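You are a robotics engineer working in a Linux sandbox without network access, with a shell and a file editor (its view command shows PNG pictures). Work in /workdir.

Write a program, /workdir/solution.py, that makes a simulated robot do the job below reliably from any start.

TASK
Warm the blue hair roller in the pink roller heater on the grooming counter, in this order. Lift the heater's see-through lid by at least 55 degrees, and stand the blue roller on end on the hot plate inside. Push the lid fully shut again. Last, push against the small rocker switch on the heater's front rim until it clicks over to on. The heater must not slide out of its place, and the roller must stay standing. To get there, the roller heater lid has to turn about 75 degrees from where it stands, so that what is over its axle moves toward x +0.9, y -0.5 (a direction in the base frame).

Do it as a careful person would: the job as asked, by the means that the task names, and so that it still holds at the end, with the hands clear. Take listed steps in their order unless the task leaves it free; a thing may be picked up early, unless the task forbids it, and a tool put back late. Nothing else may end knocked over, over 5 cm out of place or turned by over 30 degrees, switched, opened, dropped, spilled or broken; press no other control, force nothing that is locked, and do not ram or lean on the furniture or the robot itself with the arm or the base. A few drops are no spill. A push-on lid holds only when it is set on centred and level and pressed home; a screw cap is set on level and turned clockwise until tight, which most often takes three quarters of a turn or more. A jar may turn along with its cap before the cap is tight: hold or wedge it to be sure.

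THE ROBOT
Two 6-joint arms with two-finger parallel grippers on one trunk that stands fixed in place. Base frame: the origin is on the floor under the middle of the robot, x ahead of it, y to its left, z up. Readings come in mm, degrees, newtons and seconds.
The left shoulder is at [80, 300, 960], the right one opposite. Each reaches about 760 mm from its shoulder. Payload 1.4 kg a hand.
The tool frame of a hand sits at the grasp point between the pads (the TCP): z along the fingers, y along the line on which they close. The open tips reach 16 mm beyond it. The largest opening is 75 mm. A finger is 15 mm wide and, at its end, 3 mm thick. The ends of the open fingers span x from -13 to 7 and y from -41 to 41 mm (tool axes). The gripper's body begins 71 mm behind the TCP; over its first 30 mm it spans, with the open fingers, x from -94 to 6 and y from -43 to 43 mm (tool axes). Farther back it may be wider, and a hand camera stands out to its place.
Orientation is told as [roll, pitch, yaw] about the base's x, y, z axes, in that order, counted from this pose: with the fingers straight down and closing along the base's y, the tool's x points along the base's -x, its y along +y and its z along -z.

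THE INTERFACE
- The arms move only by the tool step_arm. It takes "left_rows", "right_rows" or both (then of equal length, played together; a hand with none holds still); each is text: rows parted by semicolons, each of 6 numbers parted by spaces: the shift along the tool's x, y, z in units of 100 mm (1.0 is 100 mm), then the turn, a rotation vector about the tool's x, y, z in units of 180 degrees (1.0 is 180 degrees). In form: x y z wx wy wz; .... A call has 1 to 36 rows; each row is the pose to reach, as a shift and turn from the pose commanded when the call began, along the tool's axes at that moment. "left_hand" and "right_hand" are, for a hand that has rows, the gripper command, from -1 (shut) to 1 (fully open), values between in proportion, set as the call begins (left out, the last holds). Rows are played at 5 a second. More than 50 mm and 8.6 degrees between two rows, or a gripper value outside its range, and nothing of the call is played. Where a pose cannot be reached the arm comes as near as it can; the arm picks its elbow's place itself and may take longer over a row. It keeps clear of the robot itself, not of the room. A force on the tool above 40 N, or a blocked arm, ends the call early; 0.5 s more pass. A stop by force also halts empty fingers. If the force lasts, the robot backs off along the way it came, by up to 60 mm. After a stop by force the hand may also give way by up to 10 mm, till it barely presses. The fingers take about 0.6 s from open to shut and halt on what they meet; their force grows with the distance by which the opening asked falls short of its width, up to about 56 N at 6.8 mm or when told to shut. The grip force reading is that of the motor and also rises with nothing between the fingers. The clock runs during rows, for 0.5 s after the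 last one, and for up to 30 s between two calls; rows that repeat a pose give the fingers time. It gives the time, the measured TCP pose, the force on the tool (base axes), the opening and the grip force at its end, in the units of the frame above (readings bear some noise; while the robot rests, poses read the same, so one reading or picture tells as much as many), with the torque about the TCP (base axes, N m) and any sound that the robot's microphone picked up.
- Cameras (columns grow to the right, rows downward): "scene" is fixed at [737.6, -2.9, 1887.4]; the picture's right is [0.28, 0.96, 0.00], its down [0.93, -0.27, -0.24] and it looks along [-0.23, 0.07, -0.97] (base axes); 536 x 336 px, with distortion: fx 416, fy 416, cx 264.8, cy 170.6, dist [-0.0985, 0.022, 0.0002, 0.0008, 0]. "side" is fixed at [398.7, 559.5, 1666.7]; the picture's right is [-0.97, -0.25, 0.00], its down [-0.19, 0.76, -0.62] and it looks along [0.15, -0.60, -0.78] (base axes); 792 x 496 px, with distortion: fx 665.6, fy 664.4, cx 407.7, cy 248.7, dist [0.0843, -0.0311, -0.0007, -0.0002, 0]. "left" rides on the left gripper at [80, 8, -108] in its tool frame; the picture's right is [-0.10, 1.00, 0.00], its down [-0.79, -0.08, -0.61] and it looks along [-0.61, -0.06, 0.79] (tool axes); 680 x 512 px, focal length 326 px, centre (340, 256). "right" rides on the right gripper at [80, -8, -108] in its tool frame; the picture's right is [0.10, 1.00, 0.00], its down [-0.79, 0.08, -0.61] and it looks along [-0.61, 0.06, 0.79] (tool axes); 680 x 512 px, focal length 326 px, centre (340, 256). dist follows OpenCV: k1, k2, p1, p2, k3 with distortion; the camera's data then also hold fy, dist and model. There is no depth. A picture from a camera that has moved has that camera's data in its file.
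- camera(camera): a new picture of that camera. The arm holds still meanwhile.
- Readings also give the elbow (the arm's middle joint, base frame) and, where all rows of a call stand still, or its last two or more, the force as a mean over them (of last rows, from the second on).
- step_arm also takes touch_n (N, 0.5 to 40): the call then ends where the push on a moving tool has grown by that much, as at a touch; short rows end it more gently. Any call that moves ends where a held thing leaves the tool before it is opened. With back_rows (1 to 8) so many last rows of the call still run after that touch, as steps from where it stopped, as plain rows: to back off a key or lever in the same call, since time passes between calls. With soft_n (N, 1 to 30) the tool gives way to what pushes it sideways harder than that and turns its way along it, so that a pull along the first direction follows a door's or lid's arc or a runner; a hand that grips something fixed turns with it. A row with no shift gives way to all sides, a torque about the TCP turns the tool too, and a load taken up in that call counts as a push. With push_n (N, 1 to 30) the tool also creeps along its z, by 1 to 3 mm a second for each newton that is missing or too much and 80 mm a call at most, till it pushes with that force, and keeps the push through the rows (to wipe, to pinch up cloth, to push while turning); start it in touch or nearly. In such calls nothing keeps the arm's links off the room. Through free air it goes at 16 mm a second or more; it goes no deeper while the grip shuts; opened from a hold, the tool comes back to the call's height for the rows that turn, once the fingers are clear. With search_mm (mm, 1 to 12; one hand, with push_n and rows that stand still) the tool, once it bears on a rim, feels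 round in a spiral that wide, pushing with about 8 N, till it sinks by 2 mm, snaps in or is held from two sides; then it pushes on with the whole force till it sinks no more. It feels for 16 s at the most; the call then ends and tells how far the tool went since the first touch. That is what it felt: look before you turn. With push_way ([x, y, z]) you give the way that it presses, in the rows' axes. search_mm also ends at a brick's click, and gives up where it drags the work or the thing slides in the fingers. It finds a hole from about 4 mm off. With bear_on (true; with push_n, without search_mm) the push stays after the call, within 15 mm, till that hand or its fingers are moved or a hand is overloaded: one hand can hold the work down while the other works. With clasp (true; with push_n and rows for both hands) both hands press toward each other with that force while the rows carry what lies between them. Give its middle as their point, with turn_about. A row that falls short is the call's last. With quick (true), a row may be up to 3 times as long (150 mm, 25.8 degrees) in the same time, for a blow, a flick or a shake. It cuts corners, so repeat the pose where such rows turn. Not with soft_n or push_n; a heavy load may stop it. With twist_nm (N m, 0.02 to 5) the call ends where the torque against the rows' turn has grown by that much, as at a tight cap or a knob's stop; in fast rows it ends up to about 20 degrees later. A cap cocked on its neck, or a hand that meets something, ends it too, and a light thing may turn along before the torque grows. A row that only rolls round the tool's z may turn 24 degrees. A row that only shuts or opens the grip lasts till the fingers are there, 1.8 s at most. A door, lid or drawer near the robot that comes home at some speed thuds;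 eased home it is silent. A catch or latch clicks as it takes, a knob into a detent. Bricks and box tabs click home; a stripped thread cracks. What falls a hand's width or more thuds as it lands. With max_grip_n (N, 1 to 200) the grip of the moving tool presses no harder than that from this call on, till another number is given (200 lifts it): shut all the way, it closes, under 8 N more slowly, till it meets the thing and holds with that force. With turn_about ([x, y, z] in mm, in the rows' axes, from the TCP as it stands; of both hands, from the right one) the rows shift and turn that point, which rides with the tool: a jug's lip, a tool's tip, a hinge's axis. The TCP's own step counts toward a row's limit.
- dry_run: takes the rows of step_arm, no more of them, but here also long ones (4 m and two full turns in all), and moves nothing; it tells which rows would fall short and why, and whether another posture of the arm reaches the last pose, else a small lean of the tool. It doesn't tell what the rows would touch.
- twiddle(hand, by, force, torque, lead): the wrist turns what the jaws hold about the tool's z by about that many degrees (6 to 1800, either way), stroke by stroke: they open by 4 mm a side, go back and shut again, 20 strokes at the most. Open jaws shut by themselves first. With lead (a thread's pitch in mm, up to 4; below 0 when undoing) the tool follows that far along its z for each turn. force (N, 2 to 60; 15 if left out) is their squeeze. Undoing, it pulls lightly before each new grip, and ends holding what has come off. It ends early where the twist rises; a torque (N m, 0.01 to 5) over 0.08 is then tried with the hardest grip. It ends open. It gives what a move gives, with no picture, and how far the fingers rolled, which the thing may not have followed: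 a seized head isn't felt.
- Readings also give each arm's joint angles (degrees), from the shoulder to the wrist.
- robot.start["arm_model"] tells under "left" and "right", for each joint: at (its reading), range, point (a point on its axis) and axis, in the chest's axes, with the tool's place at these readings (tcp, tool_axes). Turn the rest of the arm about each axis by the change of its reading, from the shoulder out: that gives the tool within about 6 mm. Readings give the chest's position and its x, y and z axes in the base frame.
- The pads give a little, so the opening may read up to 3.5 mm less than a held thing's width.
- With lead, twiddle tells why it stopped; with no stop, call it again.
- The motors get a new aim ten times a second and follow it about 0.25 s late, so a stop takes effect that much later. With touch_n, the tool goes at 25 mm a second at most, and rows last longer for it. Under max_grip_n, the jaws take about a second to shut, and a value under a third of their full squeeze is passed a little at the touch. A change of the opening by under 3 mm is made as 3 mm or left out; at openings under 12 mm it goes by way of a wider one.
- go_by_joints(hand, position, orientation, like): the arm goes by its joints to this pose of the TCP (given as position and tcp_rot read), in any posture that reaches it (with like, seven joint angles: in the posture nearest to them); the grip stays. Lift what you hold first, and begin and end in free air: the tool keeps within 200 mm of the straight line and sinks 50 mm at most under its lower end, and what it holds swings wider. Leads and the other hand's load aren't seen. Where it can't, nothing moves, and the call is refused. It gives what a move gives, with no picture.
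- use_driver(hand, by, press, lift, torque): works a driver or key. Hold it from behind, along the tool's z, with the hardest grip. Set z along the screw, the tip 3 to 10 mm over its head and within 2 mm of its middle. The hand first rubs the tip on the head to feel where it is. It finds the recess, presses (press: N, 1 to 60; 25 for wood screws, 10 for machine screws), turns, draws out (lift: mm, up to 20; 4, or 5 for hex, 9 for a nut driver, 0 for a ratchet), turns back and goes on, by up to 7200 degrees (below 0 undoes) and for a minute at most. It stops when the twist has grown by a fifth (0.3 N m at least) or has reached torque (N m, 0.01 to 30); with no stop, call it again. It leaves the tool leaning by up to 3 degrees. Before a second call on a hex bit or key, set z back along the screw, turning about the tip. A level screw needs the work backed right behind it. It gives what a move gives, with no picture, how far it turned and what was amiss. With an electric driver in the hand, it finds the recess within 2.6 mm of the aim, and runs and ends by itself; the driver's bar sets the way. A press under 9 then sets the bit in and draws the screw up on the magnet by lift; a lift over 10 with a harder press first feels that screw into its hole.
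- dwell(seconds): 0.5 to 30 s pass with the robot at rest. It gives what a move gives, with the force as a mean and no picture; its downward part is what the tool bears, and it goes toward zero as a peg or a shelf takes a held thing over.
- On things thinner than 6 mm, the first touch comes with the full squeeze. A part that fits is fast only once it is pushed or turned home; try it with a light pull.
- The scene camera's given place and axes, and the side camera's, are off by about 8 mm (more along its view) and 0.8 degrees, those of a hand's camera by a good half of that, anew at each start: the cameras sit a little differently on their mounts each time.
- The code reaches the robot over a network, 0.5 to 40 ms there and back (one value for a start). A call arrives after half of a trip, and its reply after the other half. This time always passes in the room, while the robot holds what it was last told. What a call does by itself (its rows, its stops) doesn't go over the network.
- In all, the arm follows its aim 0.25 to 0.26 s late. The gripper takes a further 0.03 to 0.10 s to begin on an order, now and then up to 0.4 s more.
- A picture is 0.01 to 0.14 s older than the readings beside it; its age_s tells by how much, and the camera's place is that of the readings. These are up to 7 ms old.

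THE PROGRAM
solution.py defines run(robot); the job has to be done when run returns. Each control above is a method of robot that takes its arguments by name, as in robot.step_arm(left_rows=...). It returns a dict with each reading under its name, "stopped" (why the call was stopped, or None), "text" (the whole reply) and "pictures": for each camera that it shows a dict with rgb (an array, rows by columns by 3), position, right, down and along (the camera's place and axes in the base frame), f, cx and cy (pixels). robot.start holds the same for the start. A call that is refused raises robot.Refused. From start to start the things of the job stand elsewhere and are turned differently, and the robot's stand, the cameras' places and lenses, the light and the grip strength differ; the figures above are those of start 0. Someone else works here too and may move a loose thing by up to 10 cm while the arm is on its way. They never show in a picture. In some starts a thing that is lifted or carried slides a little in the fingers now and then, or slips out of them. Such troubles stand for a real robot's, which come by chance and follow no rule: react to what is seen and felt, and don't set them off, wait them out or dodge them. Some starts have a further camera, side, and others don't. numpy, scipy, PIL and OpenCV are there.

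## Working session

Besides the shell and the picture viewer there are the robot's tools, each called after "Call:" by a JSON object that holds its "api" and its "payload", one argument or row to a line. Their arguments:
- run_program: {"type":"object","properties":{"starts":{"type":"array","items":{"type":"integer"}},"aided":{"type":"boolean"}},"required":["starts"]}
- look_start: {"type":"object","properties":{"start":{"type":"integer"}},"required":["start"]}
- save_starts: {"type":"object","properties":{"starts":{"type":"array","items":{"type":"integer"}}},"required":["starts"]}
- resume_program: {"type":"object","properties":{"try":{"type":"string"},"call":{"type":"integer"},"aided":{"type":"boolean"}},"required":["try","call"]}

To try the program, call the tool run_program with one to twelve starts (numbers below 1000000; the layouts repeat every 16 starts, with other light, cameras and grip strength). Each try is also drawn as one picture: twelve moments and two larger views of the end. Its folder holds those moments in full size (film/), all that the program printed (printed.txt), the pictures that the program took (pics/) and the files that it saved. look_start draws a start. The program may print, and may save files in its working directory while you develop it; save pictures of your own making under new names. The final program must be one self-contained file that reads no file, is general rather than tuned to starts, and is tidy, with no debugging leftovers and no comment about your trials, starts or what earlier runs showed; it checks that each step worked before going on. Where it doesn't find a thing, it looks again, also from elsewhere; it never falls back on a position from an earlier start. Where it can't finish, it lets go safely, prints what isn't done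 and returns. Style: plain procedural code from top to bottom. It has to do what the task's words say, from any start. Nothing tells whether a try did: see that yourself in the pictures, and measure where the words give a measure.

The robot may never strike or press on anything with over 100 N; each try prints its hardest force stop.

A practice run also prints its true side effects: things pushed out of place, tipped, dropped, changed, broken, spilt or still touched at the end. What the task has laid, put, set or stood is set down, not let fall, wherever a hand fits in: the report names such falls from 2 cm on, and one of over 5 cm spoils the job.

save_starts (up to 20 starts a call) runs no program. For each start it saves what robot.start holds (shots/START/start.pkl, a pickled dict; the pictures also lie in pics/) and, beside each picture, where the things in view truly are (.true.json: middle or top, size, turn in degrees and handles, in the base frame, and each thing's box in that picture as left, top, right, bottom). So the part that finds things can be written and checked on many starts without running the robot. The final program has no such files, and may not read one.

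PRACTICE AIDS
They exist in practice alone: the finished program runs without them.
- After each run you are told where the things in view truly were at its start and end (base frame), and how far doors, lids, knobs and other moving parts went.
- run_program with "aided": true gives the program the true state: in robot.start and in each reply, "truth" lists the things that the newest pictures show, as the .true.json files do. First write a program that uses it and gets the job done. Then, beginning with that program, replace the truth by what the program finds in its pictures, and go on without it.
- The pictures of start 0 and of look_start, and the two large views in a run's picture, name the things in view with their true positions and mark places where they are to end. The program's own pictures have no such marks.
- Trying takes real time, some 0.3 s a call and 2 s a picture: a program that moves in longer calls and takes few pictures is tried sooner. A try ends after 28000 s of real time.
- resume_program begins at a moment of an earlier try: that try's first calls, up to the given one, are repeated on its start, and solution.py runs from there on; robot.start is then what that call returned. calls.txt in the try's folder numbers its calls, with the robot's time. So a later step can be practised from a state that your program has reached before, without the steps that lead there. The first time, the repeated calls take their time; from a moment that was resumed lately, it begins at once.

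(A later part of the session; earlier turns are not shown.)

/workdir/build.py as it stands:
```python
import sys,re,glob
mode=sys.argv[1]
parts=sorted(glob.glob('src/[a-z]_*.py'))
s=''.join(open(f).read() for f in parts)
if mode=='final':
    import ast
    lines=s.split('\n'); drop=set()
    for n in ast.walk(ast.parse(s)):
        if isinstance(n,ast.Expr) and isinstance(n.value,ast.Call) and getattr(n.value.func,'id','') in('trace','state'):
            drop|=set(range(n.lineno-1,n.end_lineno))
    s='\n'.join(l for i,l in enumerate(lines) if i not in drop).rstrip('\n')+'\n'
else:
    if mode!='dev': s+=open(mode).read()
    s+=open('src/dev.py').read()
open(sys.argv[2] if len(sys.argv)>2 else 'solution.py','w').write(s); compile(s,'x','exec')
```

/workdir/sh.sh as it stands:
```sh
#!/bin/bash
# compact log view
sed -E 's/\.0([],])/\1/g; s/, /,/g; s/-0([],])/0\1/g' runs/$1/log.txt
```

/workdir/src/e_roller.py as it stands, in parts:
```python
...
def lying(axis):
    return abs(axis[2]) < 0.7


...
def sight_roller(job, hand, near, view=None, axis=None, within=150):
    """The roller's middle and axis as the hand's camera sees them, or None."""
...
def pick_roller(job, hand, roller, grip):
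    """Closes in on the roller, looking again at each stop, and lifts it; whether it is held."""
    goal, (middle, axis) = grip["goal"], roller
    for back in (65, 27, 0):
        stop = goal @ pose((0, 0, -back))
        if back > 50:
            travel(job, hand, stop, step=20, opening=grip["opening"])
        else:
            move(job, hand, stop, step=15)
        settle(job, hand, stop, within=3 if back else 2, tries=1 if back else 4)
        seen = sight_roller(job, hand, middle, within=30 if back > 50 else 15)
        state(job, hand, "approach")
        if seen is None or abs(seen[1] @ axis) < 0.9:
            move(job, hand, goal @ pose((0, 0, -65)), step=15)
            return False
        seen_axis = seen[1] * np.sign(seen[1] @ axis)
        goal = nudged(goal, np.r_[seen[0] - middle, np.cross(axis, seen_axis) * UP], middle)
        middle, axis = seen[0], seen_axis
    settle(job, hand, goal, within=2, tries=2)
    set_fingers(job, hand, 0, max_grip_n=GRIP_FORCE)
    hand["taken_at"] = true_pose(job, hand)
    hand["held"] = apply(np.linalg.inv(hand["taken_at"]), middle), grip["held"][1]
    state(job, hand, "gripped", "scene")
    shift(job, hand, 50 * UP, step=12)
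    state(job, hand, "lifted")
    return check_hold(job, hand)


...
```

```bash
cd /workdir && cat src/c_arm.py src/d_lid.py src/dev.py e_drop.py
```

```text
# ---------------------------------------------------------------- arms

def take_reply(job, reply):
    for name, hand in job["hands"].items():
        hand["read"] = pose(reply[name + "_position"],
                            turn("xyz", reply[name + "_tcp_rot"]) @ FINGERS_DOWN)
        hand["opening"] = reply[name + "_width"]
    job["clicked"] = "click" in reply["text"]
    return reply


def arm_sizes(model, chest):
    """Link lengths and offsets of an arm from the robot's model of it."""
    joints, axes = np.array(model["point"]), np.array(model["tool_axes"])
    tcp = np.array(model["tcp"])
    return {"foot": joints[0, :2] + chest[:2], "shoulder_z": joints[1, 2] + chest[2],
            "shoulder_out": np.linalg.norm((joints[1] - joints[0])[:2]),
            "upper": np.linalg.norm(joints[3] - joints[1]),
            "fore": np.linalg.norm(joints[4] - joints[3]),
            "wrist": (joints[5] - joints[4]) @ axes[2],
            "tcp": np.array([(tcp - joints[6]) @ axes[0], 0, (tcp - joints[5]) @ axes[2]])}


def true_pose(job, hand):
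    """Where the tool truly is, in the heater's frame."""
    read = np.linalg.inv(job["heater"]) @ hand["read"]
    return nudged(read, hand["error"], read[:3, 3])


def as_read(job, hand, goal):
    """What the readings will be when the tool is truly at the goal."""
    return job["heater"] @ nudged(goal, -hand["error"], goal[:3, 3])


def slack(job, hand, goal):
    """How far the goal is within the arm's reach (mm; a wrist degree counts as 3)."""
    arm, goal = hand["arm"], as_read(job, hand, goal)
    fingers, wrist = goal[:3, 2], apply(goal, -arm["tcp"])
    out = np.append(unit(wrist[:2] - arm["foot"]), 0)
    link = unit(np.array([fingers @ out, fingers[2]]))
    span = np.array([np.linalg.norm(wrist[:2] - arm["foot"]) - arm["shoulder_out"],
                     wrist[2] - arm["shoulder_z"]]) - arm["wrist"] * link
    length = np.linalg.norm(span)
    bend = np.arccos(np.clip((length ** 2 + arm["fore"] ** 2 - arm["upper"] ** 2)
                             / (2 * length * arm["fore"]), -1, 1))
    wrist_pitch = np.degrees(np.arctan2(span[1], span[0]) - bend - np.arctan2(link[1], link[0]))
    unrolled_x = link[1] * out - link[0] * UP
    roll = np.degrees(np.arccos(np.clip(unrolled_x @ goal[:3, 0], -1, 1)))
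    return min(arm["upper"] + arm["fore"] - length,
               3 * (88 - abs(wrist_pitch - 13.5)), 3 * (118 - roll))


def box_distance(box, points):
    """Signed distances of points from a box."""
    low, high = np.array(box[0]), np.array(box[1])
    beyond = np.maximum(low - points, points - high)
    return np.linalg.norm(np.maximum(beyond, 0), axis=1) + np.minimum(beyond.max(1), 0)


def clearance(job, goal, opening):
    """How far the fingers, gripper, wrist and camera stay from the counter and what is on it."""
    half = opening / 2
    corners = np.array([[0, 0, 16], [7, half + 3, 16], [7, half + 7, -14], [7, half + 19, -44],
                        [6, 43, -101], [-44, 45, -170], [-94, 43, -101], [-92, half + 15, -55],
                        [-42, half + 12, -36], [-13, half + 3, 16], [-6, 0, 16]])
    side = np.linspace(corners[:-1], corners[1:], 8).reshape(-1, 3)
    points = apply(goal, np.vstack([side, side * [1, -1, 1], CAMERA]))
    well = (np.subtract(WELL[0], (0, 0, 99)), np.add(WELL[1], (0, 0, 99)))
    distances = np.min(
        [points[:, 2], box_distance(BASE, points), box_distance(PLATE, points),
         box_distance(ROCKER, points) - 5,
         np.maximum(box_distance(TRAY, points), -box_distance(well, points)),
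         box_distance(LID, apply(swung(HINGE, -job["lid"]), points))]
        + [np.linalg.norm((points - foot)[:, :2], axis=1) - radius - 10 for foot, radius in job["tall"]],
        axis=0)
    distances[-1] -= CAMERA_RADIUS
    return distances.min()


def steepest(job, hand, goal_at, pitches, spare=12):
    """The goal with the first of the pitches that leaves reach to spare."""
    goals = [goal_at(pitch) for pitch in pitches]
    return max(goals, key=lambda goal: min(slack(job, hand, goal), spare))


def heading_to(job, hand, point):
    """The heading, in the heater's frame, from the arm's foot to a point."""
    way = np.asarray(point)[:2] - arm_foot(job, hand)
    return np.degrees(np.arctan2(way[1], way[0]))


def arm_foot(job, hand):
    return apply(np.linalg.inv(job["heater"]), np.append(hand["arm"]["foot"], 0))[:2]


def command(job, hand, aims, step=30.0, opening=None, rest=2, **options):
    """Leads the commanded pose through the aims (base frame) in straight lines."""
    path = poses_along([hand["aim"], *aims], step) + [aims[-1]] * rest
    if opening is not None:
        options[hand["name"] + "_hand"] = float(np.clip(2 * opening / FULL_OPENING - 1, -1, 1))
    for first in range(0, len(path), 25):
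        part = path[first:first + 25]
        rows = []
        for aim_now in part:
            change = np.linalg.inv(hand["aim"]) @ aim_now
            spin = Rotation.from_matrix(change[:3, :3]).as_rotvec()
            rows.append(" ".join("%.5f" % v for v in np.r_[change[:3, 3] / 100, spin / np.pi]))
        reply = take_reply(job, job["robot"].step_arm(**{hand["name"] + "_rows": ";".join(rows)},
                                                      **options))
        if reply["stopped"] or "out of reach" in reply["text"]:
            hand["aim"] = hand["read"]
            if not reply["stopped"]:
                stay_put(job, hand["name"], reply)
            return False
        hand["aim"] = part[-1]
    return True


def stay_put(job, name, reply):
    """Commands the pose as read; a row that fell short leaves the commanded pose unknown."""
    with contextlib.suppress(job["robot"].Refused):
        job["robot"].go_by_joints(hand=name, position=reply[name + "_position"],
                                  orientation=reply[name + "_tcp_rot"],
                                  like=reply[name + "_joint angles"])


def move(job, hand, *goals, **options):
    """Moves the tool through true goals."""
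    return command(job, hand, [as_read(job, hand, goal) for goal in goals], **options)


def shift(job, hand, by, **options):
    """Shifts the commanded pose along the heater's axes."""
    return command(job, hand, [pose(job["heater"][:3, :3] @ by) @ hand["aim"]], **options)


def advance(job, hand, goal, keep=1.0, **options):
    """Moves on to a true goal from where the tool is, keeping the lead that it needs."""
    lead = keep * (hand["aim"] - hand["read"])[:3, 3]
    return command(job, hand, [pose(lead) @ as_read(job, hand, goal)], **options)


def settle(job, hand, goal, within=1.5, tries=5):
    """Takes out what the soft joints fall short of the goal."""
    for _ in range(tries):
        short = (goal - true_pose(job, hand))[:3, 3]
        if np.linalg.norm(short) < within:
            break
        shift(job, hand, short * min(0.8, 8 / np.linalg.norm(short)), step=10, rest=1)


def pressing_way(goal):
    """The way to send a soft arm so that it presses straight down: its tip gives way
    outward as well as upward."""
    fingers = goal[:3, 2]
    return -UP - (0.1 - 0.7 * fingers[2]) * unit(fingers * [1, 1, 0])


def steer(job, hand, goal, tool_point, by):
    """Shifts the commanded pose, and brings a point of the tool back over its goal."""
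    tool, sent = true_pose(job, hand), np.linalg.inv(job["heater"]) @ hand["aim"]
    drift = (apply(goal, tool_point) - apply(tool, tool_point)) * [1, 1, 0]
    spin = Rotation.from_matrix(goal[:3, :3] @ tool[:3, :3].T).as_rotvec()
    change = np.r_[by + np.clip(0.6 * drift, -4, 4), 0.5 * spin]
    return command(job, hand, [job["heater"] @ nudged(sent, change, apply(sent, tool_point))],
                   step=6, rest=0)


def set_fingers(job, hand, opening, **options):
    command(job, hand, [hand["aim"]], opening=opening, rest=4, **options)


def travel(job, hand, goal, **options):
    """Moves to a true goal by way of two raised stops, drawn back as far as it takes to keep clear."""
    def stop(tool, back):
        toward_arm = unit(arm_foot(job, hand) - tool[:2, 3])
        return pose(np.append(back * toward_arm, max(TRAVEL_HEIGHT - tool[2, 3], 0))) @ tool

    def cost(stops):
        return sum(3 + max(20 - clearance(job, tool, opening), 0) ** 2
                   + max(8 - slack(job, hand, tool), 0) ** 2 for tool in poses_along([here, *stops], 25))

    here, opening = true_pose(job, hand), max(hand["opening"], options.get("opening") or 0)
    ways = [(stop(here, first), stop(goal, last), goal)
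            for first, last in itertools.product((0, 40, 90, 140), repeat=2)]
    return move(job, hand, *min(ways, key=cost), **options)


def park(job, hand, heading=0, height=160):
    """Draws the hand back, high and clear of the counter."""
    place = np.append(hand["arm"]["foot"], COUNTER_Z + height) + 350 * turn("z", heading)[:, 0]
    goal = np.linalg.inv(job["heater"]) @ pose(place, aim(heading, 65))
    travel(job, hand, nudged(goal, hand["error"], goal[:3, 3]))


def take_picture(job, name):
    return job["robot"].camera(camera=name)["pictures"][name]


def hand_view(job, hand):
    picture = take_picture(job, hand["name"])
    return picture, colour_maps(picture)


def overviews(job):
    """Pictures of the counter with their colour maps and cameras (base frame): those of
    the fixed cameras, then, for as long as more are asked for, those of the hands."""
    for name in job["fixed"]:
        picture = take_picture(job, name)
        yield picture, colour_maps(picture), camera_pose(picture)
    for name, headings in (("right", (15, 35, -15)), ("left", (-20, 5))):
        hand = job["hands"][name]
        for heading in headings:
            park(job, hand, heading, 270)
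            picture, maps = hand_view(job, hand)
            camera = job["heater"] @ true_pose(job, hand) @ hand["mount"]
            park(job, hand)
            yield picture, maps, camera


def register(job, hand, view=None, afresh=False, lid_unknown=False):
    """Fits the hand's camera to the heater, to learn where the hand truly is."""
    picture, maps = view or hand_view(job, hand)
    tool = true_pose(job, hand)
    camera, about = tool @ hand["mount"], tool[:3, 3]
    if afresh or hand["registered"] is None:
        spread, wide, roll = np.repeat([15, 0.07], 3), np.arange(-14, 14.1), np.arange(-9, 9.1, 3)
    else:
        distance, angle = apart(hand["registered"], hand["read"])
        spread = np.repeat([2 + distance / 60 + angle / 40, 0.008 + distance / 2e4 + angle / 1e4], 3)
        wide, roll = np.arange(-6, 6.1), np.arange(-2, 2.1, 2)
    spins = np.radians(list(itertools.product(wide, wide, roll))) @ camera[:3, :3].T
    lever = camera[:3, 3] - about
    guesses = np.c_[lever - Rotation.from_rotvec(spins).apply(lever), spins]
    for lid in [job["lid"]] + [0.0 if job["lid"] > 5 else LID_WIDE_OPEN] * lid_unknown:
        change, doubt, count, share = fit_heater(
            picture, maps, camera, about, spread,
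            lambda eye: heater_outline(eye, lid, job["rocker"]), guesses)
        trace("register", hand["name"], change[:3], np.degrees(change[3:]), "doubt", doubt[:3], count, share)
        if count >= 70 and share >= 0.5:
            spin = Rotation.from_rotvec(change[3:]) * Rotation.from_rotvec(hand["error"][3:])
            hand["error"] = np.r_[hand["error"][:3] + change[:3], spin.as_rotvec()]
            hand["registered"] = hand["read"]
            return True
    return False


def begin(robot):
    """What is known of the robot and of the job before anything moves."""
    job = {"robot": robot, "heater": pose(COUNTER_Z * UP), "lid": 0.0, "rocker": ROCKER_OFF,
           "tall": [], "hands": {},
           "fixed": [name for name in ("scene", "side") if name in robot.start["pictures"]]}
    chest = np.array(robot.start["chest position"])
    for name in ("left", "right"):
        job["hands"][name] = {"name": name, "error": np.zeros(6), "registered": None, "held": None,
                              "arm": arm_sizes(robot.start["arm_model"][name], chest)}
    take_reply(job, robot.start)
    for hand in job["hands"].values():
        hand["aim"] = hand["read"]
    return job


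def get_ready(job, hand):
    """Parks the hand and learns how its camera sits."""
    picture = job["robot"].start["pictures"][hand["name"]]
    told = np.linalg.inv(hand["read"]) @ camera_pose(picture)
    mount = fit_mount(picture, told, hand["opening"])
    park(job, hand)
    if mount is None:
        mount = fit_mount(take_picture(job, hand["name"]), told, hand["opening"])
    hand["mount"] = told if mount is None else mount


# ---------------------------------------------------------------- the heater

def find_heater(job):
    for overview in overviews(job):
        heater = heater_from_afar(*overview, job["lid"])
        if heater is not None:
            job["heater"], job["tall"] = heater, []
            for hand in job["hands"].values():
                hand["error"], hand["registered"] = np.zeros(6), None
            return
    raise Unfinished("the heater is not to be seen")


def sight_heater(job, hand, point=None):
    """Takes the hand to a point before the heater and registers it there. The left hand,
    its fingers shut out of the way, also reads the angles of the lid and the rocker."""
    left = hand["name"] == "left"
    for back in (0, 30, 60):
        spot = np.add(point or HEATER_VIEW[hand["name"]], (-back, 0, back / 2))
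        heading = heading_to(job, hand, spot) * (0.5 if left else 1)
        move(job, hand, steepest(job, hand, lambda pitch: pose(spot, aim(heading, pitch)),
                                 range(48, 25, -4)), opening=0 if left else FULL_OPENING)
        view = hand_view(job, hand)
        if (register(job, hand, view, afresh=True, lid_unknown=True)
                and np.linalg.norm(hand["error"][:2]) < 70):
            camera = true_pose(job, hand) @ hand["mount"]
            if left:
                job["lid"] = lid_angle_seen(*view, camera)
                job["rocker"] = rocker_angle_seen(*view, camera)
            state(job, hand, "lid %.1f rocker %.0f" % (job["lid"], job["rocker"]))
            return view
        park(job, hand)
        find_heater(job)
    raise Unfinished("the hand's camera does not make out the heater")


def on_edge(job, hand, point, tool_point=LOWER_TIP):
    """The pose with the open fingers one above the other and a point of theirs at the point."""
    heading = np.clip(heading_to(job, hand, HINGE) - 12, -15, 15)
    return steepest(job, hand, lambda pitch: tool_pose(point, aim(heading, pitch, 90), tool_point),
                    range(10, -13, -2))


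def flat_on(job, hand, point, tool_point):
    """The pose with the shut fingers nearly level and a point of their underside at the point."""
    heading = heading_to(job, hand, point)
    return steepest(job, hand, lambda pitch: tool_pose(point, aim(heading, pitch), tool_point),
                    range(16, -13, -2), spare=15)


def angle_about_hinge(point):
    return np.degrees(np.arctan2(point[2] - HINGE[2], HINGE[0] - point[0]))


def lift_lid(job, hand):
    """Slips the lower fingertip under the lid's tab and takes it along the tab's arc."""
    contact = np.array([-51, 0, TAB[0][2]])
    under = apply(swung(HINGE, job["lid"]), contact - 11 * UP)
    move(job, hand, pose((-125, 0, under[2] + 65), aim(0, 28, 45)),
         on_edge(job, hand, under - (40, 0, 0)), opening=FULL_OPENING)
    register(job, hand)
    goal = on_edge(job, hand, under - (22, 0, 0))
    move(job, hand, goal, step=10)
    settle(job, hand, goal, within=2.5)
    if not register(job, hand):
        return
    goal = on_edge(job, hand, under)
    advance(job, hand, goal, step=6, rest=1)
    settle(job, hand, goal, within=2.5, tries=3)
    for _ in range(30):
        tip = apply(true_pose(job, hand), LOWER_TIP)
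        angle = angle_about_hinge(tip) - angle_about_hinge(contact)
        outward = np.linalg.norm((tip - HINGE)[::2]) - np.linalg.norm(contact - HINGE)
        state(job, hand, "lift %.1f r %.1f" % (angle, outward), "scene")
        if angle > LID_WIDE_OPEN - 1 or outward > 16 or apart(hand["aim"], hand["read"])[0] > 55:
            break
        ahead = apply(swung(HINGE, min(angle + 6, LID_WIDE_OPEN + 1)), contact)
        # Where the shoulder turns from rising to reaching, its friction lifts the tip.
        keep = 0.25 if 21 < angle < 42 else 1.0
        if not advance(job, hand, on_edge(job, hand, ahead), keep, step=10, rest=0):
            break
    job["lid"] = max(angle, 0.0)
    shift(job, hand, apply(pose(axes=turn("y", job["lid"] / 2)), (-50, 0, -8)), step=12, rest=0)
    move(job, hand, pose((-125, 0, max(true_pose(job, hand)[2, 3] - 50, 140)), aim(0, 28, 45)), rest=0)


def open_lid(job, hand):
    for _ in range(4):
        sight_heater(job, hand)
        if job["lid"] >= LID_OPEN_ENOUGH:
            return park(job, hand)
        lift_lid(job, hand)
    raise Unfinished("the lid does not open far enough")


def draw_lid(job, hand, depth):
    """Draws the steep lid forward with the upper finger's pad on the edge of its tab."""
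    def pad_at(angle):
        edge = apply(swung(HINGE, angle), (TAB[0][0], 0, TAB[1][2]))
        return on_edge(job, hand, edge, UPPER_PAD)

    first = pad_at(job["lid"])
    move(job, hand, pose((-125, 0, first[2, 3]), aim(0, 28, 45)), pose((-60, 0, 14)) @ first,
         opening=2 * UPPER_PAD[1])
    settle(job, hand, pose((-60, 0, 14)) @ first, within=5, tries=3)
    move(job, hand, pose(14 * UP) @ first, step=12)
    state(job, hand, "above tab", "scene")
    for angle in np.linspace(job["lid"], 45, 8):
        move(job, hand, pose(depth * pressing_way(first)) @ pad_at(angle), step=6, rest=0)
        state(job, hand, "draw %.0f" % angle, "scene")
    shift(job, hand, (-60, 0, depth + 15), step=12, rest=0)
    move(job, hand, pose((-135, 0, 175), aim(0, 28, 45)), rest=0)
    job["lid"] = 45.0


def press_lid(job, hand, depth):
    """Eases the lid down and presses it home, the fingers flat on its upper front edge."""
    def edge_at(angle):
        return flat_on(job, hand, apply(swung(HINGE, angle), (-37, -52, 111)), SHUT_TIP - (0, 0, 24))

    first, last = edge_at(job["lid"]), edge_at(0)
    move(job, hand, pose((-70, 0, 45)) @ first, pose(25 * UP) @ first, step=20)
    state(job, hand, "above edge", "scene")
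    for angle in np.linspace(job["lid"], 0, 9):
        move(job, hand, edge_at(angle), step=5 if angle > 15 else 1, rest=0)
        state(job, hand, "down %.0f" % angle, "scene")
    for _ in range(4):
        shift(job, hand, depth / 4 * pressing_way(last), step=4, rest=0)
        state(job, hand, "home", "scene")
    move(job, hand, pose(35 * UP) @ last, step=12, rest=0)
    job["lid"] = 0.0


def close_lid(job, hand):
    for attempt in range(8):
        sight_heater(job, hand)
        if job["lid"] < 1 + attempt // 4:
            return
        if job["lid"] > 53:
            draw_lid(job, hand, 10 + 6 * attempt)
        else:
            press_lid(job, hand, 25 + 8 * attempt)
    raise Unfinished("the lid does not stay shut")


def press_rocker(job, hand, firmer):
    """Presses the rocker's raised front end straight down with the shut fingers, harder
    and nearer to its edge step by step, until it clicks."""
    end = np.array([-69.0, ROCKER_PIVOT[1], 43.0])
    heading = heading_to(job, hand, end)
    goal = steepest(job, hand, lambda pitch: tool_pose(end, aim(heading, pitch), SHUT_TIP),
                    range(48, 30, -3))
    move(job, hand, pose((-12, 0, 14)) @ goal, step=12)
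    register(job, hand)
    advance(job, hand, pose(5 * UP) @ goal, step=5, rest=1)
    pressed, height = 0, np.inf
    for _ in range(24):
        way = pressing_way(goal) if pressed else -UP
        nearer = pose((-0.7 * max(pressed - firmer, 0), 0, 0)) @ goal
        moved = steer(job, hand, nearer, SHUT_TIP, 4 * way)
        before, height = height, apply(true_pose(job, hand), SHUT_TIP)[2]
        state(job, hand, "press %s" % np.round(apply(true_pose(job, hand), SHUT_TIP), 1), "scene")
        if job["clicked"] or not moved or height < BASE[1][2] - 1:
            break
        if pressed or (before - height < 2.5 and height < end[2] + 2):
            pressed += 1
    move(job, hand, pose((-12, 0, 30)) @ true_pose(job, hand), step=15, rest=0)


def switch_on(job, hand):
    for attempt in range(6):
        sight_heater(job, hand, ROCKER_VIEW)
        if job["rocker"] == ROCKER_ON:
            return park(job, hand)
        press_rocker(job, hand, 2 + 3 * (attempt % 3))
    raise Unfinished("the switch does not click over")

# ---- dev only
import pickle, sys, traceback
DEV = {"log": [], "truth": {}, "job": None, "n": 0}
def trace(*a):
    f = lambda v: np.round(v, 1).tolist() if isinstance(v, np.ndarray) else (round(float(v), 2) if isinstance(v, (float, np.floating)) else v)
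    print("[%d]" % DEV["n"], *[f(v) for v in a], file=open("log.txt", "a"))
def snap():
    j = DEV["job"]
    return None if j is None else pickle.loads(pickle.dumps({k: v for k, v in j.items() if k != "robot"}))
class Spy:
    def __init__(s, r):
        s.r = r; s.start = r.start; s.Refused = r.Refused; s.keep("start", {}, r.start)
    def keep(s, name, kw, rep):
        for t in rep.get("truth") or []: DEV["truth"][t["name"]] = t
        if "left_position" in rep: DEV["last"] = rep
        DEV["log"].append((name, kw, rep, snap()))
        extra = [l for l in rep["text"].split("\n") if l.split(":")[0] not in KNOWN and "joints allow" not in l and "mean force" not in l and "stops so far" not in l]
        if extra and name not in ("start", "camera"): trace("   >>", rep["stopped"], extra)
        return rep
    def __getattr__(s, name):
        def call(**kw):
            DEV["n"] += 1
            return s.keep(name, kw, getattr(s.r, name)(**kw))
        return call
KNOWN = {"t", "chest position", "chest axes"} | {h + "_" + k for h in ("left", "right") for k in ("position", "tcp_rot", "contact_force", "ft_torque", "width", "finger_force", "joint angles", "elbow")}
def state(job, hand, tag="", peek=False):
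    if peek and DEV["truth"] and tag.split()[0] in DEV.get("peeks", ("gripped", "down", "released", "after")) and hand["held"] is not None or (peek and DEV["truth"] and tag.startswith(("released", "after"))): job["robot"].camera(camera=peek)
    r = DEV["last"]; T = DEV["truth"]; h = hand["name"]; A = job["heater"][:3, :3].T
    tr = [T["roller heater lid"]["now"], T["roller heater switch"]["now"], np.round(turn("z", 30) @ np.subtract(T["blue hair roller"]["centre"], T["roller heater"]["centre"]) + 32 * UP).tolist(), T["blue hair roller"].get("tilt")] if T else ""
    trace(tag, "t", r["t"], "tcp", true_pose(job, hand)[:3, 3], "lag", A @ (hand["read"] - hand["aim"])[:3, 3], "F", A @ r[h + "_contact_force"], "w", hand["opening"], tr)
_begin = begin
def begin(robot):
    DEV["job"] = _begin(robot); return DEV["job"]
_run = run
def run(robot):
    try: _run(Spy(robot))
    except Exception:
        trace(traceback.format_exc()); raise
    finally: pickle.dump(DEV["log"], open("log.pkl", "wb"))

# ---- experiment: let the roller fall once on its way
_place_roller = place_roller
def place_roller(job, hand):
    if DEV.get("dropped"): return _place_roller(job, hand)
    DEV["dropped"] = True
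    rng = np.random.default_rng(int(abs(job["robot"].start["pictures"]["scene"]["position"][0]) * 10))
    goal = best_placing(job, hand, hand["held"], LEANS)[0]
    hover = pose(HOVER * UP) @ goal
    heading = heading_to(job, hand, goal[:3, 3])
    before = pose(hover[:3, 3] + turn("z", heading) @ (-100, 0, 25), aim(heading, 33))
    here = true_pose(job, hand)
    path = poses_along([here, pose((0, 0, 40)) @ here, before, hover], 12)
    k = min(int(len(path) * rng.uniform(*DROP_AT)), len(path) - 1)
    tilt = pose(axes=Rotation.from_rotvec(np.radians([0, rng.uniform(-5, 5), rng.choice([-1, 1]) * DROP_TILT])).as_matrix())
    move(job, hand, *path[2:k:3], path[k] @ tilt, rest=0)
    set_fingers(job, hand, 45)
    trace("note dropped at", np.round(true_pose(job, hand)[:3, 3]))
    set_fingers(job, hand, 0)
    check_hold(job, hand)
    state(job, hand, "after drop", "scene")
    return False
DROP_AT, DROP_TILT = (0.8, 1.05), 8
def close_lid(job, hand): raise Unfinished("experiment over")
```

```bash
cd /workdir && ls runs | tail -12 && cat ev.sh && grep -E "roller|grip |approach|gripped|lifted|note" runs/024_start1*/log.txt | cut -c1-260 | sed -n 1,60p
```

```text
022_start2
022_start3
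022_start7
023_start1
023_start12
023_start16
023_start3
024_start0
024_start1
024_start2
024_start4
024_start5
#!/bin/bash
./sh.sh $1 | grep "after drop\|released\|gripped\|lifted\|note\|\] grip \|bore\|placing\|laying\|>>" | sed -E 's/ t [0-9.]+ tcp (\[[^]]*\]).* w / \1 w/; s/\[7[345][.0-9]*,-1[12][.0-9]*,/[/; s/None ..(left|right) hand out of reach,approached as far as the arm can://' | cut -c1-105 | sed -n '/note/,$p'
[39] roller [94.3, -257.0, 27.8] [-0.0, -0.0, 1.0] 0.25
[39] grip -2.26 74 -4.67 [12.2, 0.0, 11.9] [-0.9, 0.0, -0.5] [0.7, 0.5, -0.5]
[42] roller 1.5
[42] approach t 57.5 tcp [46.8, -294.7, 77.3] lag [2.2, -0.9, 6.3] F [0.4, 0.1, 2.6] w 59.0 [74.8, -12.0, [114.0, -351.0, 28.0], 0]
[49] roller [112.8, -350.3, 28.2] [-0.0, -0.0, 1.0] 0.35
[49] grip -2.27 74 -4.67 [12.1, 0.0, 12.1] [-0.9, 0.0, -0.5] [0.8, 0.4, -0.5]
[52] roller [114.3, -348.0, 24.8] [-0.0, -0.0, 1.0] 0.38
[52] approach t 75.5 tcp [59.6, -379.9, 77.2] lag [1.4, -0.3, 5.2] F [0.2, -0.7, 1.4] w 59.0 [74.8, -12.0, [114.0, -351.0, 28.0], 0]
[55] roller [114.0, -348.1, 24.5] [0.0, 0.0, 1.0] 0.55
[55] approach t 78.2 tcp [89.7, -361.7, 55.0] lag [-2.2, -2.5, 0.3] F [-3.5, -3.5, 0.8] w 59.0 [74.8, -12.0, [114.0, -351.0, 28.0], 0]
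[58] roller [113.7, -348.6, 24.0] [0.0, 0.0, 1.0] 0.81
[58] approach t 80.5 tcp [110.1, -350.2, 40.7] lag [-2.5, -1.2, -0.1] F [-3.6, -2.8, 0.8] w 59.0 [74.8, -12.0, [114.0, -351.0, 28.0], 0]
[60] gripped t 84.0 tcp [111.0, -350.0, 42.3] lag [-1.5, -1.0, 1.5] F [-1.4, -1.2, 1.3] w 33.2 [74.8, -12.0, [113.0, -350.0, 29.0], 0]
[61] lifted t 86.0 tcp [110.5, -350.4, 80.1] lag [-2.0, -1.4, -10.7] F [-0.1, 0.4, -2.2] w 33.2 [74.8, -12.0, [112.0, -351.0, 66.0], 1]
[62] roller [110.5, -350.4, 63.1] [-0.1, -0.0, 1.0] 0.45
[64] note dropped at [-15.0, -87.0, 135.0]
[72] roller [29.8, -69.7, 58.1] [0.9, -0.4, 0.0] 0.42
[74] roller [27.9, -70.0, 59.3] [0.9, -0.3, -0.0] 0.38
[74] grip -57.17 0 -17.17 [1.1, -0.0, 8.3] [-0.5, -0.0, 0.8] [0.8, -0.2, -0.5]
[76] roller [34.9, -67.1, 57.9] [0.9, -0.3, 0.0] 1.28
[76] approach t 112.2 tcp [-31.4, -55.2, 95.2] lag [0.5, -0.1, -1.2] F [5.1, 0.0, 2.3] w 59.0 [74.8, -12.0, [34.0, -69.0, 56.0], 90]
[79] roller [29.4, -71.5, 57.2] [0.9, -0.5, 0.0] 0.26
[79] approach t 114.9 tcp [6.3, -59.9, 77.6] lag [-1.3, 2.0, 4.2] F [-8.3, -0.8, 0.4] w 59.0 [74.8, -12.0, [34.0, -69.0, 56.0], 90]
[83] roller 1.5
[83] approach t 118.7 tcp [23.5, -69.2, 63.5] lag [0.7, -0.7, 10.8] F [-0.6, 0.0, 1.2] w 59.0 [74.8, -12.0, [34.0, -69.0, 56.0], 90]
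[90] roller [30.5, -69.6, 57.6] [0.9, -0.4, 0.0] 0.35
[92] roller [28.4, -69.6, 58.6] [0.9, -0.3, -0.0] 0.38
[92] grip -57.2 0 -17.2 [1.1, -0.0, 8.3] [-0.5, 0.0, 0.8] [0.8, -0.2, -0.5]
[94] roller [47.0, -67.8, 52.8] [0.9, -0.2, -0.3] 1.24
[94] approach t 136.5 tcp [-31.1, -55.7, 96.6] lag [0.4, -0.9, 0.2] F [3.9, -0.4, 0.9] w 59.0 [74.8, -12.0, [35.0, -70.0, 56.0], 90]
[97] roller [33.9, -69.8, 57.5] [0.9, -0.4, 0.0] 0.4
[97] approach t 139.4 tcp [18.4, -64.9, 72.9] lag [-0.2, 1.0, 5.0] F [-8.3, -0.3, -0.4] w 59.0 [74.8, -12.0, [35.0, -70.0, 56.0], 90]
[103] roller 1.5
[103] approach t 144.7 tcp [27.5, -68.5, 63.0] lag [-0.4, -0.4, 5.3] F [-8.5, -1.1, -0.6] w 59.0 [74.8, -12.0, [35.0, -70.0, 56.0], 90]
[110] roller [28.2, -69.9, 58.1] [0.9, -0.3, -0.0] 0.31
[112] roller [26.4, -70.0, 59.0] [0.9, -0.3, -0.0] 0.45
[112] grip -56.02 0 -16.02 [1.1, 0.0, 8.4] [-0.6, 0.0, 0.8] [0.8, -0.2, -0.6]
[114] roller [32.5, -66.8, 57.8] [0.9, -0.4, -0.0] 0.48
[114] approach t 161.8 tcp [-30.5, -56.3, 97.8] lag [0.8, -0.6, -1.9] F [5.4, -0.5, 1.1] w 59.0 [74.9, -12.0, [35.0, -70.0, 56.0], 90]
[117] roller [28.3, -68.2, 56.7] [0.9, -0.4, 0.0] 0.68
[117] approach t 164.5 tcp [4.6, -59.5, 80.4] lag [-1.7, 2.7, 5.4] F [-7.6, -0.7, -1.9] w 59.0 [74.9, -12.0, [35.0, -70.0, 56.0], 90]
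[123] roller 1.5
[123] approach t 169.8 tcp [23.2, -67.4, 59.8] lag [2.2, 1.4, 4.2] F [1.7, 1.5, 0.0] w 59.0 [74.8, -12.0, [35.0, -70.0, 56.0], 90]
[127] roller [20.9, -68.1, 61.0] [0.9, -0.3, -0.0] 0.25
[133] roller [29.0, -69.6, 58.2] [0.9, -0.3, -0.0] 0.35
[135] roller [27.7, -69.7, 58.8] [0.9, -0.3, -0.0] 0.35
[135] grip -57.01 0 -17.01 [1.1, -0.0, 8.3] [-0.5, 0.0, 0.8] [0.8, -0.2, -0.5]
[137] roller [47.5, -68.0, 53.0] [0.9, -0.2, -0.3] 1.22
[137] approach t 193.5 tcp [-32.0, -55.6, 97.9] lag [0.1, -0.7, 1.4] F [3.4, -0.6, 1.6] w 59.0 [74.9, -12.0, [35.0, -70.0, 56.0], 90]
[140] roller 1.5
[140] approach t 196.5 tcp [18.5, -65.5, 78.9] lag [-0.1, 1.0, 11.4] F [-1.0, 0.9, 1.2] w 59.0 [74.9, -12.0, [35.0, -70.0, 56.0], 90]
[144] roller [25.8, -69.0, 59.2] [0.9, -0.4, -0.0] 0.26
[150] roller [29.3, -70.4, 58.0] [0.9, -0.3, -0.0] 0.34
[152] roller [27.9, -70.5, 58.9] [0.9, -0.3, -0.0] 0.39
[152] grip -57.04 0 -17.04 [1.1, 0.0, 8.3] [-0.5, 0.0, 0.8] [0.8, -0.2, -0.5]
[154] roller [33.1, -66.9, 57.7] [0.9, -0.3, 0.0] 1.3
[154] approach t 220.3 tcp [-31.8, -56.7, 95.5] lag [0.1, -1.1, -0.9] F [5.1, 0.1, 0.6] w 59.0 [74.9, -12.0, [35.0, -70.0, 56.0], 90]
[157] roller [29.7, -72.1, 56.7] [0.9, -0.5, 0.0] 0.52
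[157] approach t 223.1 tcp [4.4, -59.8, 78.6] lag [-1.5, 0.7, 5.8] F [-6.5, 0.2, -0.7] w 59.0 [74.9, -12.0, [35.0, -70.0, 56.0], 90]
[163] roller 1.5
```

```bash
cd /workdir && python3 - <<'E'
import re
p='src/e_roller.py'; s=open(p).read()
old='''        seen = sight_roller(job, hand, middle, within=30 if back > 50 else 15)
'''
new='''        if lying(axis) and not back:
            break  # From here a lying roller is partly out of view.
        seen = sight_roller(job, hand, middle, within=30 if back > 50 or lying(axis) else 15)
'''
assert old in s
open(p,'w').write(s.replace(old,new))
E
python3 build.py e_drop.py
```

```text
(no output)
```

Call:
{"api": "run_program", "payload": {
  "starts": [1,4,7],
  "aided": true
}}

```text
start 1: the program ran to its end; ended at 245 s after 168 calls; force stops 0; side effects: none; picture: runs/025_start1/film.png
truly, at the start (base frame, mm): roller heater lid middle [683.0, 48.0, 950.0], turned to -0.0 degrees (shut 0.0, open 95.0); blue hair roller middle [620.0, -212.0, 878.0], turned 153.0 degrees; roller heater hot plate top [684.0, 48.0, 889.0], turned -120.0 degrees; roller heater switch middle [569.0, 16.0, 889.0], turned to -12.0 degrees (shut -12.0, open 12.0); comb middle [524.0, -240.0, 852.0], turned -98.0 degrees; hair dryer middle [727.0, 390.0, 889.0], turned -90.0 degrees; orange flannel middle [595.0, -521.0, 853.0], its own corners [[464.0, -434.0, 853.0], [506.0, -648.0, 853.0], [722.0, -606.0, 853.0], [680.0, -392.0, 853.0]], 100% lying open; electric toothbrush middle [694.0, -300.0, 958.0], turned -90.0 degrees; hair dryer switch middle [724.0, 342.0, 904.0], slid to 0.0 (shut 0.0, open 20.0); grooming counter top drawer middle [640.0, -100.0, 709.0], slid to 0.0 (shut 0.0, open 336.0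); roller heater middle [667.0, 58.0, 882.0], turned -120.0 degrees; toothbrush charger middle [824.0, -200.0, 871.0], turned -90.0 degrees; grooming counter left door middle [485.0, 364.0, 458.0], turned to 0.0 degrees (shut 0.0, open 100.0)
truly, at the end (base frame, mm): roller heater lid middle [752.0, 8.0, 989.0], turned to 75.2 degrees (shut 0.0, open 95.0); blue hair roller middle [681.0, 47.0, 917.0], turned 48.0 degrees; roller heater hot plate top [683.0, 48.0, 889.0], turned -120.0 degrees; roller heater switch middle [568.0, 17.0, 889.0], turned to -12.0 degrees (shut -12.0, open 12.0); comb middle [524.0, -240.0, 852.0], turned -98.0 degrees; electric toothbrush middle [694.0, -300.0, 958.0], turned -90.0 degrees; hair dryer middle [727.0, 390.0, 889.0], turned -90.0 degrees; orange flannel middle [595.0, -521.0, 853.0], its own corners [[464.0, -434.0, 853.0], [506.0, -648.0, 853.0], [722.0, -606.0, 853.0], [680.0, -392.0, 853.0]], 100% lying open; hair dryer switch middle [724.0, 342.0, 904.0], slid to 0.0 (shut 0.0, open 20.0); roller heater middle [666.0, 58.0, 882.0], turned -120.0 degrees; grooming counter top drawer middle [640.0, -100.0, 709.0], slid to 0.0 (shut 0.0, open 336.0); toothbrush charger middle [824.0, -200.0, 871.0], turned -90.0 degrees
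truly, parts that move: roller heater lid turns from 0 (shut) to 95 (open) degrees: -0 at the start, -0 to 75.2 on the way, 75.2 at the end; roller heater switch turns from -12 (shut) to 12 (open) degrees: -12 at the start, -12 to -12 on the way, -12 at the end; hair dryer switch slides from 0 (shut) to 20 (open) mm: 0 at the start, 0 to 0 on the way, 0 at the end; grooming counter top drawer slides from 0 (shut) to 336 (open) mm: 0 at the start, 0 to 0 on the way, 0 at the end; grooming counter left door turns from 0 (shut) to 100 (open) degrees: 0 at the start, 0 to 0 on the way, 0 at the end; counter power point second switch turns from -12 (shut) to 12 (open) degrees: 12 at the start, 12 to 12 on the way, 12 at the end; counter power point third switch turns from -12 (shut) to 12 (open) degrees: 12 at the start, 12 to 12 on the way, 12 at the end; counter power point first switch turns from -12 (shut) to 12 (open) degrees: 12 at the start, 12 to 12 on the way, 12 at the end
Not done: shut the lid, switch on (experiment over).

start 4: the program ran to its end; ended at 203 s after 145 calls; force stops 0; side effects: none; picture: runs/025_start4/film.png
truly, at the start (base frame, mm): roller heater lid middle [683.0, 98.0, 950.0], turned to -0.0 degrees (shut 0.0, open 95.0); blue hair roller middle [632.0, -143.0, 878.0], turned 15.0 degrees; roller heater hot plate top [684.0, 98.0, 889.0], turned -120.0 degrees; roller heater switch middle [569.0, 66.0, 889.0], turned to -12.0 degrees (shut -12.0, open 12.0); comb middle [524.0, -190.0, 852.0], turned -98.0 degrees; orange flannel middle [595.0, -471.0, 853.0], its own corners [[464.0, -384.0, 853.0], [506.0, -598.0, 853.0], [722.0, -556.0, 853.0], [680.0, -342.0, 853.0]], 100% lying open; electric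 toothbrush middle [694.0, -250.0, 958.0], turned -90.0 degrees; hair dryer middle [727.0, 440.0, 889.0], turned -90.0 degrees; roller heater middle [667.0, 108.0, 882.0], turned -120.0 degrees; grooming counter top drawer middle [640.0, -50.0, 709.0], slid to 0.0 (shut 0.0, open 336.0); pink bath sponge middle [574.0, -670.0, 870.0]
truly, at the end (base frame, mm): roller heater lid middle [751.0, 59.0, 989.0], turned to 73.2 degrees (shut 0.0, open 95.0); blue hair roller middle [681.0, 98.0, 917.0], turned 64.0 degrees; roller heater hot plate top [684.0, 98.0, 889.0], turned -120.0 degrees; roller heater switch middle [569.0, 66.0, 889.0], turned to -12.0 degrees (shut -12.0, open 12.0); comb middle [524.0, -190.0, 852.0], turned -98.0 degrees; orange flannel middle [595.0, -471.0, 853.0], its own corners [[464.0, -384.0, 853.0], [506.0, -598.0, 853.0], [722.0, -556.0, 853.0], [680.0, -342.0, 853.0]], 100% lying open; electric toothbrush middle [694.0, -250.0, 958.0], turned -90.0 degrees; hair dryer middle [727.0, 440.0, 889.0], turned -90.0 degrees; roller heater middle [667.0, 108.0, 882.0], turned -120.0 degrees; pink bath sponge middle [574.0, -670.0, 870.0]
truly, parts that move: roller heater lid turns from 0 (shut) to 95 (open) degrees: -0 at the start, -0 to 73.4 on the way, 73.2 at the end; roller heater switch turns from -12 (shut) to 12 (open) degrees: -12 at the start, -12 to -12 on the way, -12 at the end; grooming counter top drawer slides from 0 (shut) to 336 (open) mm: 0 at the start, 0 to 0 on the way, 0 at the end; counter power point second switch turns from -12 (shut) to 12 (open) degrees: 12 at the start, 12 to 12 on the way, 12 at the end; counter power point third switch turns from -12 (shut) to 12 (open) degrees: 12 at the start, 12 to 12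 on the way, 12 at the end; counter power point first switch turns from -12 (shut) to 12 (open) degrees: 12 at the start, 12 to 12 on the way, 12 at the end; counter power point fourth switch turns from -12 (shut) to 12 (open) degrees: -12 at the start, -12 to -12 on the way, -12 at the end; hand soap pump head slides from 0 (shut) to 16 (open) mm: -0 at the start, -0 to -0 on the way, -0 at the end
Not done: shut the lid, switch on (experiment over).

start 7: the program ran to its end; ended at 219 s after 146 calls; force stops 0; side effects: none; picture: runs/025_start7/film.png
truly, at the start (base frame, mm): roller heater lid middle [733.0, 48.0, 950.0], turned to -0.0 degrees (shut 0.0, open 95.0); blue hair roller middle [645.0, -143.0, 878.0], turned -47.0 degrees; roller heater hot plate top [734.0, 48.0, 889.0], turned -120.0 degrees; roller heater switch middle [619.0, 16.0, 889.0], turned to -12.0 degrees (shut -12.0, open 12.0); comb middle [574.0, -240.0, 852.0], turned -98.0 degrees; orange flannel middle [645.0, -521.0, 853.0], its own corners [[514.0, -434.0, 853.0], [556.0, -648.0, 853.0], [772.0, -606.0, 853.0], [730.0, -392.0, 853.0]], 100% lying open; hair dryer middle [777.0, 390.0, 889.0], turned -90.0 degrees; electric toothbrush middle [744.0, -300.0, 958.0], turned -90.0 degrees; hair dryer switch middle [774.0, 342.0, 904.0], slid to 0.0 (shut 0.0, open 20.0); grooming counter top drawer middle [690.0, -100.0, 709.0], slid to 0.0 (shut 0.0, open 336.0); roller heater middle [717.0, 58.0, 882.0], turned -120.0 degrees
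truly, at the end (base frame, mm): roller heater lid middle [802.0, 8.0, 989.0], turned to 74.7 degrees (shut 0.0, open 95.0); blue hair roller middle [709.0, 14.0, 917.0], turned 96.0 degrees; roller heater hot plate top [734.0, 48.0, 889.0], turned -120.0 degrees; roller heater switch middle [619.0, 16.0, 889.0], turned to -12.0 degrees (shut -12.0, open 12.0); comb middle [574.0, -240.0, 852.0], turned -98.0 degrees; electric toothbrush middle [744.0, -300.0, 958.0], turned -90.0 degrees; hair dryer middle [777.0, 390.0, 889.0], turned -90.0 degrees; orange flannel middle [645.0, -521.0, 853.0], its own corners [[514.0, -434.0, 853.0], [556.0, -648.0, 853.0], [772.0, -606.0, 853.0], [730.0, -392.0, 853.0]], 100% lying open; hair dryer switch middle [774.0, 342.0, 904.0], slid to 0.0 (shut 0.0, open 20.0); roller heater middle [717.0, 58.0, 882.0], turned -120.0 degrees
truly, parts that move: roller heater lid turns from 0 (shut) to 95 (open) degrees: -0 at the start, -0 to 75.6 on the way, 74.7 at the end; roller heater switch turns from -12 (shut) to 12 (open) degrees: -12 at the start, -12 to -12 on the way, -12 at the end; hair dryer switch slides from 0 (shut) to 20 (open) mm: 0 at the start, 0 to 0 on the way, 0 at the end; grooming counter top drawer slides from 0 (shut) to 336 (open) mm: 0 at the start, 0 to 0 on the way, 0 at the end; counter power point second switch turns from -12 (shut) to 12 (open) degrees: 12 at the start, 12 to 12 on the way, 12 at the end; counter power point third switch turns from -12 (shut) to 12 (open) degrees: 12 at the start, 12 to 12 on the way, 12 at the end; counter power point first switch turns from -12 (shut) to 12 (open) degrees: 12 at the start, 12 to 12 on the way, 12 at the end; counter power point fourth switch turns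 from -12 (shut) to 12 (open) degrees: -12 at the start, -12 to -12 on the way, -12 at the end
Not done: shut the lid, switch on (experiment over).
```

```bash
cd /workdir && for s in 1 4 7; do echo == $s; ./ev.sh 025_start$s; done
```

```text
== 1
[55] note dropped at [-11,-61,135]
[57] after drop [-10.7,-60.9,135.2] w0.0 [[1,-13,56],90]
[65] bore 0.04 0.87
[65] grip -48.09 0 -8.09 [0,0,5] [0,1,0] [0.8,-0.1,-0.5]
[80] gripped [-1.8,-11.4,61.7] w58.2 [[0,-15,56],90]
[81] lifted [-16.5,-14.4,78.6] w58.2 [[-14,-17,71],93]
[82] placing -49.42 [15.5,5.5,68.6] [0.8,0.6,0.1]
[82] laying -33.13
[83]    >> stopped in row 6 (left hand): the held thing left the tool; the commanded pose is now the meas
[89] released [-149.6,-123.1,19.5] w18.0 [[11,-23,56],90]
[99] bore 0.52 0.86
[99] grip -57.72 0 -17.72 [-1.2,0,11.6] [0.6,0,-0.8] [0.8,-0.1,-0.6]
[109] gripped [1.8,-22.1,63.2] w34.2 [[12,-22,56],90]
[110] lifted [1.2,-22.2,105.1] w34.2 [[11,-23,97],89]
[111] placing -780.43 [-2.3,-79.6,72.8] [-0.5,0,-0.8]
[111] laying -8.17
[123] released [-229.6,117.7,23.8] w52.0 [[-223,109,17],90]
[133] bore 0.64 0.68
[133] grip -10.59 39 -16.96 [17.8,0,13] [-1,0,-0.2] [0.2,-0.1,-1]
[144] gripped [-240.1,119.4,24.7] w33.4 [[-223,108,17],90]
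[145] lifted [-242.7,117.7,61] w33.4 [[-225,107,52],90]
[146] placing 5.91 [8.6,-0.8,86.4] [1,0.1,-0.2]
[161] released [7.5,-1.1,85.2] w51.2 [[18,-2,67],0]
== 4
[53] note dropped at [-1,-81,134]
[55] after drop [-1,-81.4,133.7] w0.0 [[0,1,56],90]
[63] bore -0.09 0.81
[63] grip -48.46 0 -8.46 [1.1,0,3.4] [-0.6,0,0.8] [0.8,-0.3,-0.5]
[73] gripped [4.2,7.1,63.5] w33.1 [[0,6,56],90]
[74] lifted [3.4,6.5,94.6] w33.1 [[-1,5,86],88]
[75] placing -263.63 [20,41,74.2] [0.8,0.2,0.6]
[75] laying -85.54
[76]    >>  row 24 (row 24: joint 4,6 at its end (1 is at the shoulder); short by 20.0 mm and 3.0 degrees
[79]    >>  row 7 (row 7: joint 6 at its end (1 is at the shoulder); short by 8.0 mm and 1.0 degrees)']
[89]    >>  row 2 (row 2: joint 6 at its end (1 is at the shoulder); short by 4.0 mm and 1.0 degrees)']
[96] released [-315.7,225.8,32.9] w51.0 [[-317,231,18],90]
[97]    >>  row 1 (row 1: joint 6 at its end (1 is at the shoulder); short by 7.0 mm and 0.0 degrees)']
[99]    >>  row 1 (row 1: joint 6 at its end (1 is at the shoulder); short by 10.0 mm and 0.0 degrees)']
[101]    >>  row 3 (row 3: joint 4,6 at its end (1 is at the shoulder); short by 20.0 mm and 1.0 degrees)
[109] bore -0.02 0.73
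[109] grip -28.04 38 -27.96 [17.8,0,12.6] [-1,0,-0.1] [0.3,0,-1]
[122] gripped [-335.4,241.7,28.5] w34.8 [[-318,231,17],90]
[123] lifted [-335.5,240.9,70] w34.8 [[-318,231,58],91]
[124] placing 5.83 [1.7,-2.3,86.8] [1,0.2,-0.2]
[138] released [6.1,-2,83.7] w52.8 [[17,-2,67],0]
== 7
[62] note dropped at [-14,-120,147]
[64] after drop [-13.9,-119.5,146.6] w0.0 [[122,-253,17],90]
[72] bore 0.43 0.74
[72] grip -52.01 0 -12.01 [0,0,10] [0,1,0] [0.2,0.8,-0.6]
[86] gripped [120.7,-261.2,22] w56.6 [[122,-254,18],90]
[87] lifted [121,-262.1,74.7] w56.6 [[122,-254,71],90]
[88] placing -35.57 [18.4,-86.9,67] [0.1,1,0]
[88] laying -7.15
[98] released [-61,-207.4,23.3] w74.6 [[-61,-202,17],90]
[108] bore 0.57 0.63
[108] grip -12.29 25 -16.35 [9.7,0,12.3] [-1,0,-0.2] [0.2,0,-1]
[124] gripped [-68.9,-201.7,27.7] w33.1 [[-60,-200,17],90]
[125] lifted [-68.2,-201.7,77.4] w33.1 [[-60,-200,67],90]
[126] placing -2.55 [11.4,-50.1,77.6] [0.6,0.8,-0.2]
[139] released [10.8,-50.9,77.7] w51.1 [[15,-41,67],0]
```

```bash
cd /workdir && for d in runs/021_*; do echo == $d; grep -n -i -B4 -A2 "thud" $d/log.txt | cut -c1-200; done
```

```text
== runs/021_start32
81-[88] down 22 t 125.8 tcp [-0.4, -49.9, 152.2] lag [2.1, -0.2, -4.9] F [5.5, 0.9, 0.0] w 0.0 
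82-[89] down 16 t 126.9 tcp [-8.7, -51.0, 143.1] lag [1.5, -1.3, -4.5] F [5.2, 0.4, -0.3] w 0.0 
83-[90] down 11 t 130.0 tcp [-15.4, -49.8, 132.7] lag [1.6, -0.1, -4.8] F [3.5, -0.0, -0.1] w 0.0 
84-[91] down 5 t 133.1 tcp [-21.1, -50.6, 122.8] lag [1.8, -0.9, -3.9] F [4.9, 0.1, 0.4] w 0.0 
85:[92]    >> None ['heard: thud']
86-[92] down 0 t 136.2 tcp [-23.4, -49.6, 118.4] lag [4.3, 0.0, 2.9] F [3.8, 0.8, 2.2] w 0.0 
87-[93] home t 137.3 tcp [-23.7, -49.9, 117.9] lag [6.3, 0.3, 10.7] F [3.8, 0.1, 1.9] w 0.0 
== runs/021_start33
80-[88] down 23 t 129.0 tcp [1.6, -51.8, 152.8] lag [0.9, -0.4, -7.6] F [7.8, 0.0, -0.1] w 0.0 
81-[89] down 19 t 130.2 tcp [-4.5, -51.9, 146.1] lag [1.8, -0.4, -6.3] F [6.4, 1.0, 1.3] w 0.0 
82-[90] down 14 t 132.9 tcp [-10.8, -51.5, 137.9] lag [1.9, -0.1, -6.0] F [5.2, 0.4, 0.6] w 0.0 
83-[91] down 9 t 135.7 tcp [-16.2, -51.3, 128.2] lag [2.2, 0.1, -6.7] F [5.5, 0.1, -0.2] w 0.0 
84:[92]    >> None ['heard: thud']
85-[92] down 5 t 138.4 tcp [-19.7, -51.6, 124.0] lag [3.6, -0.2, -1.4] F [5.2, 0.2, 0.2] w 0.0 
86-[93] down 0 t 141.2 tcp [-21.5, -51.8, 123.2] lag [5.9, -0.4, 7.6] F [5.3, 0.4, 0.2] w 0.0 
== runs/021_start35
== runs/021_start36
== runs/021_start37
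== runs/021_start38
== runs/021_start39
== runs/021_start41
79-[86] down 23 t 131.0 tcp [0.8, -49.8, 150.5] lag [1.3, 0.4, -8.9] F [11.0, 2.0, 1.5] w 0.0 
80-[87] down 18 t 132.1 tcp [-5.7, -50.3, 144.2] lag [1.5, -0.2, -7.3] F [7.6, 0.9, 0.3] w 0.0 
81-[88] down 14 t 134.8 tcp [-12.1, -51.0, 135.5] lag [1.3, -0.9, -7.7] F [6.5, 0.6, -0.4] w 0.0 
82-[89] down 9 t 137.6 tcp [-17.3, -51.6, 126.6] lag [1.6, -1.6, -7.7] F [5.7, 0.7, 0.3] w 0.0 
83:[90]    >> None ['heard: thud']
84-[90] down 5 t 140.3 tcp [-20.7, -51.2, 122.4] lag [2.9, -1.1, -2.7] F [7.1, 0.4, 0.5] w 0.0 
85-[91] down 0 t 143.1 tcp [-22.9, -51.0, 121.5] lag [4.6, -0.9, 6.0] F [0.0, -1.0, 0.3] w 0.0 
```

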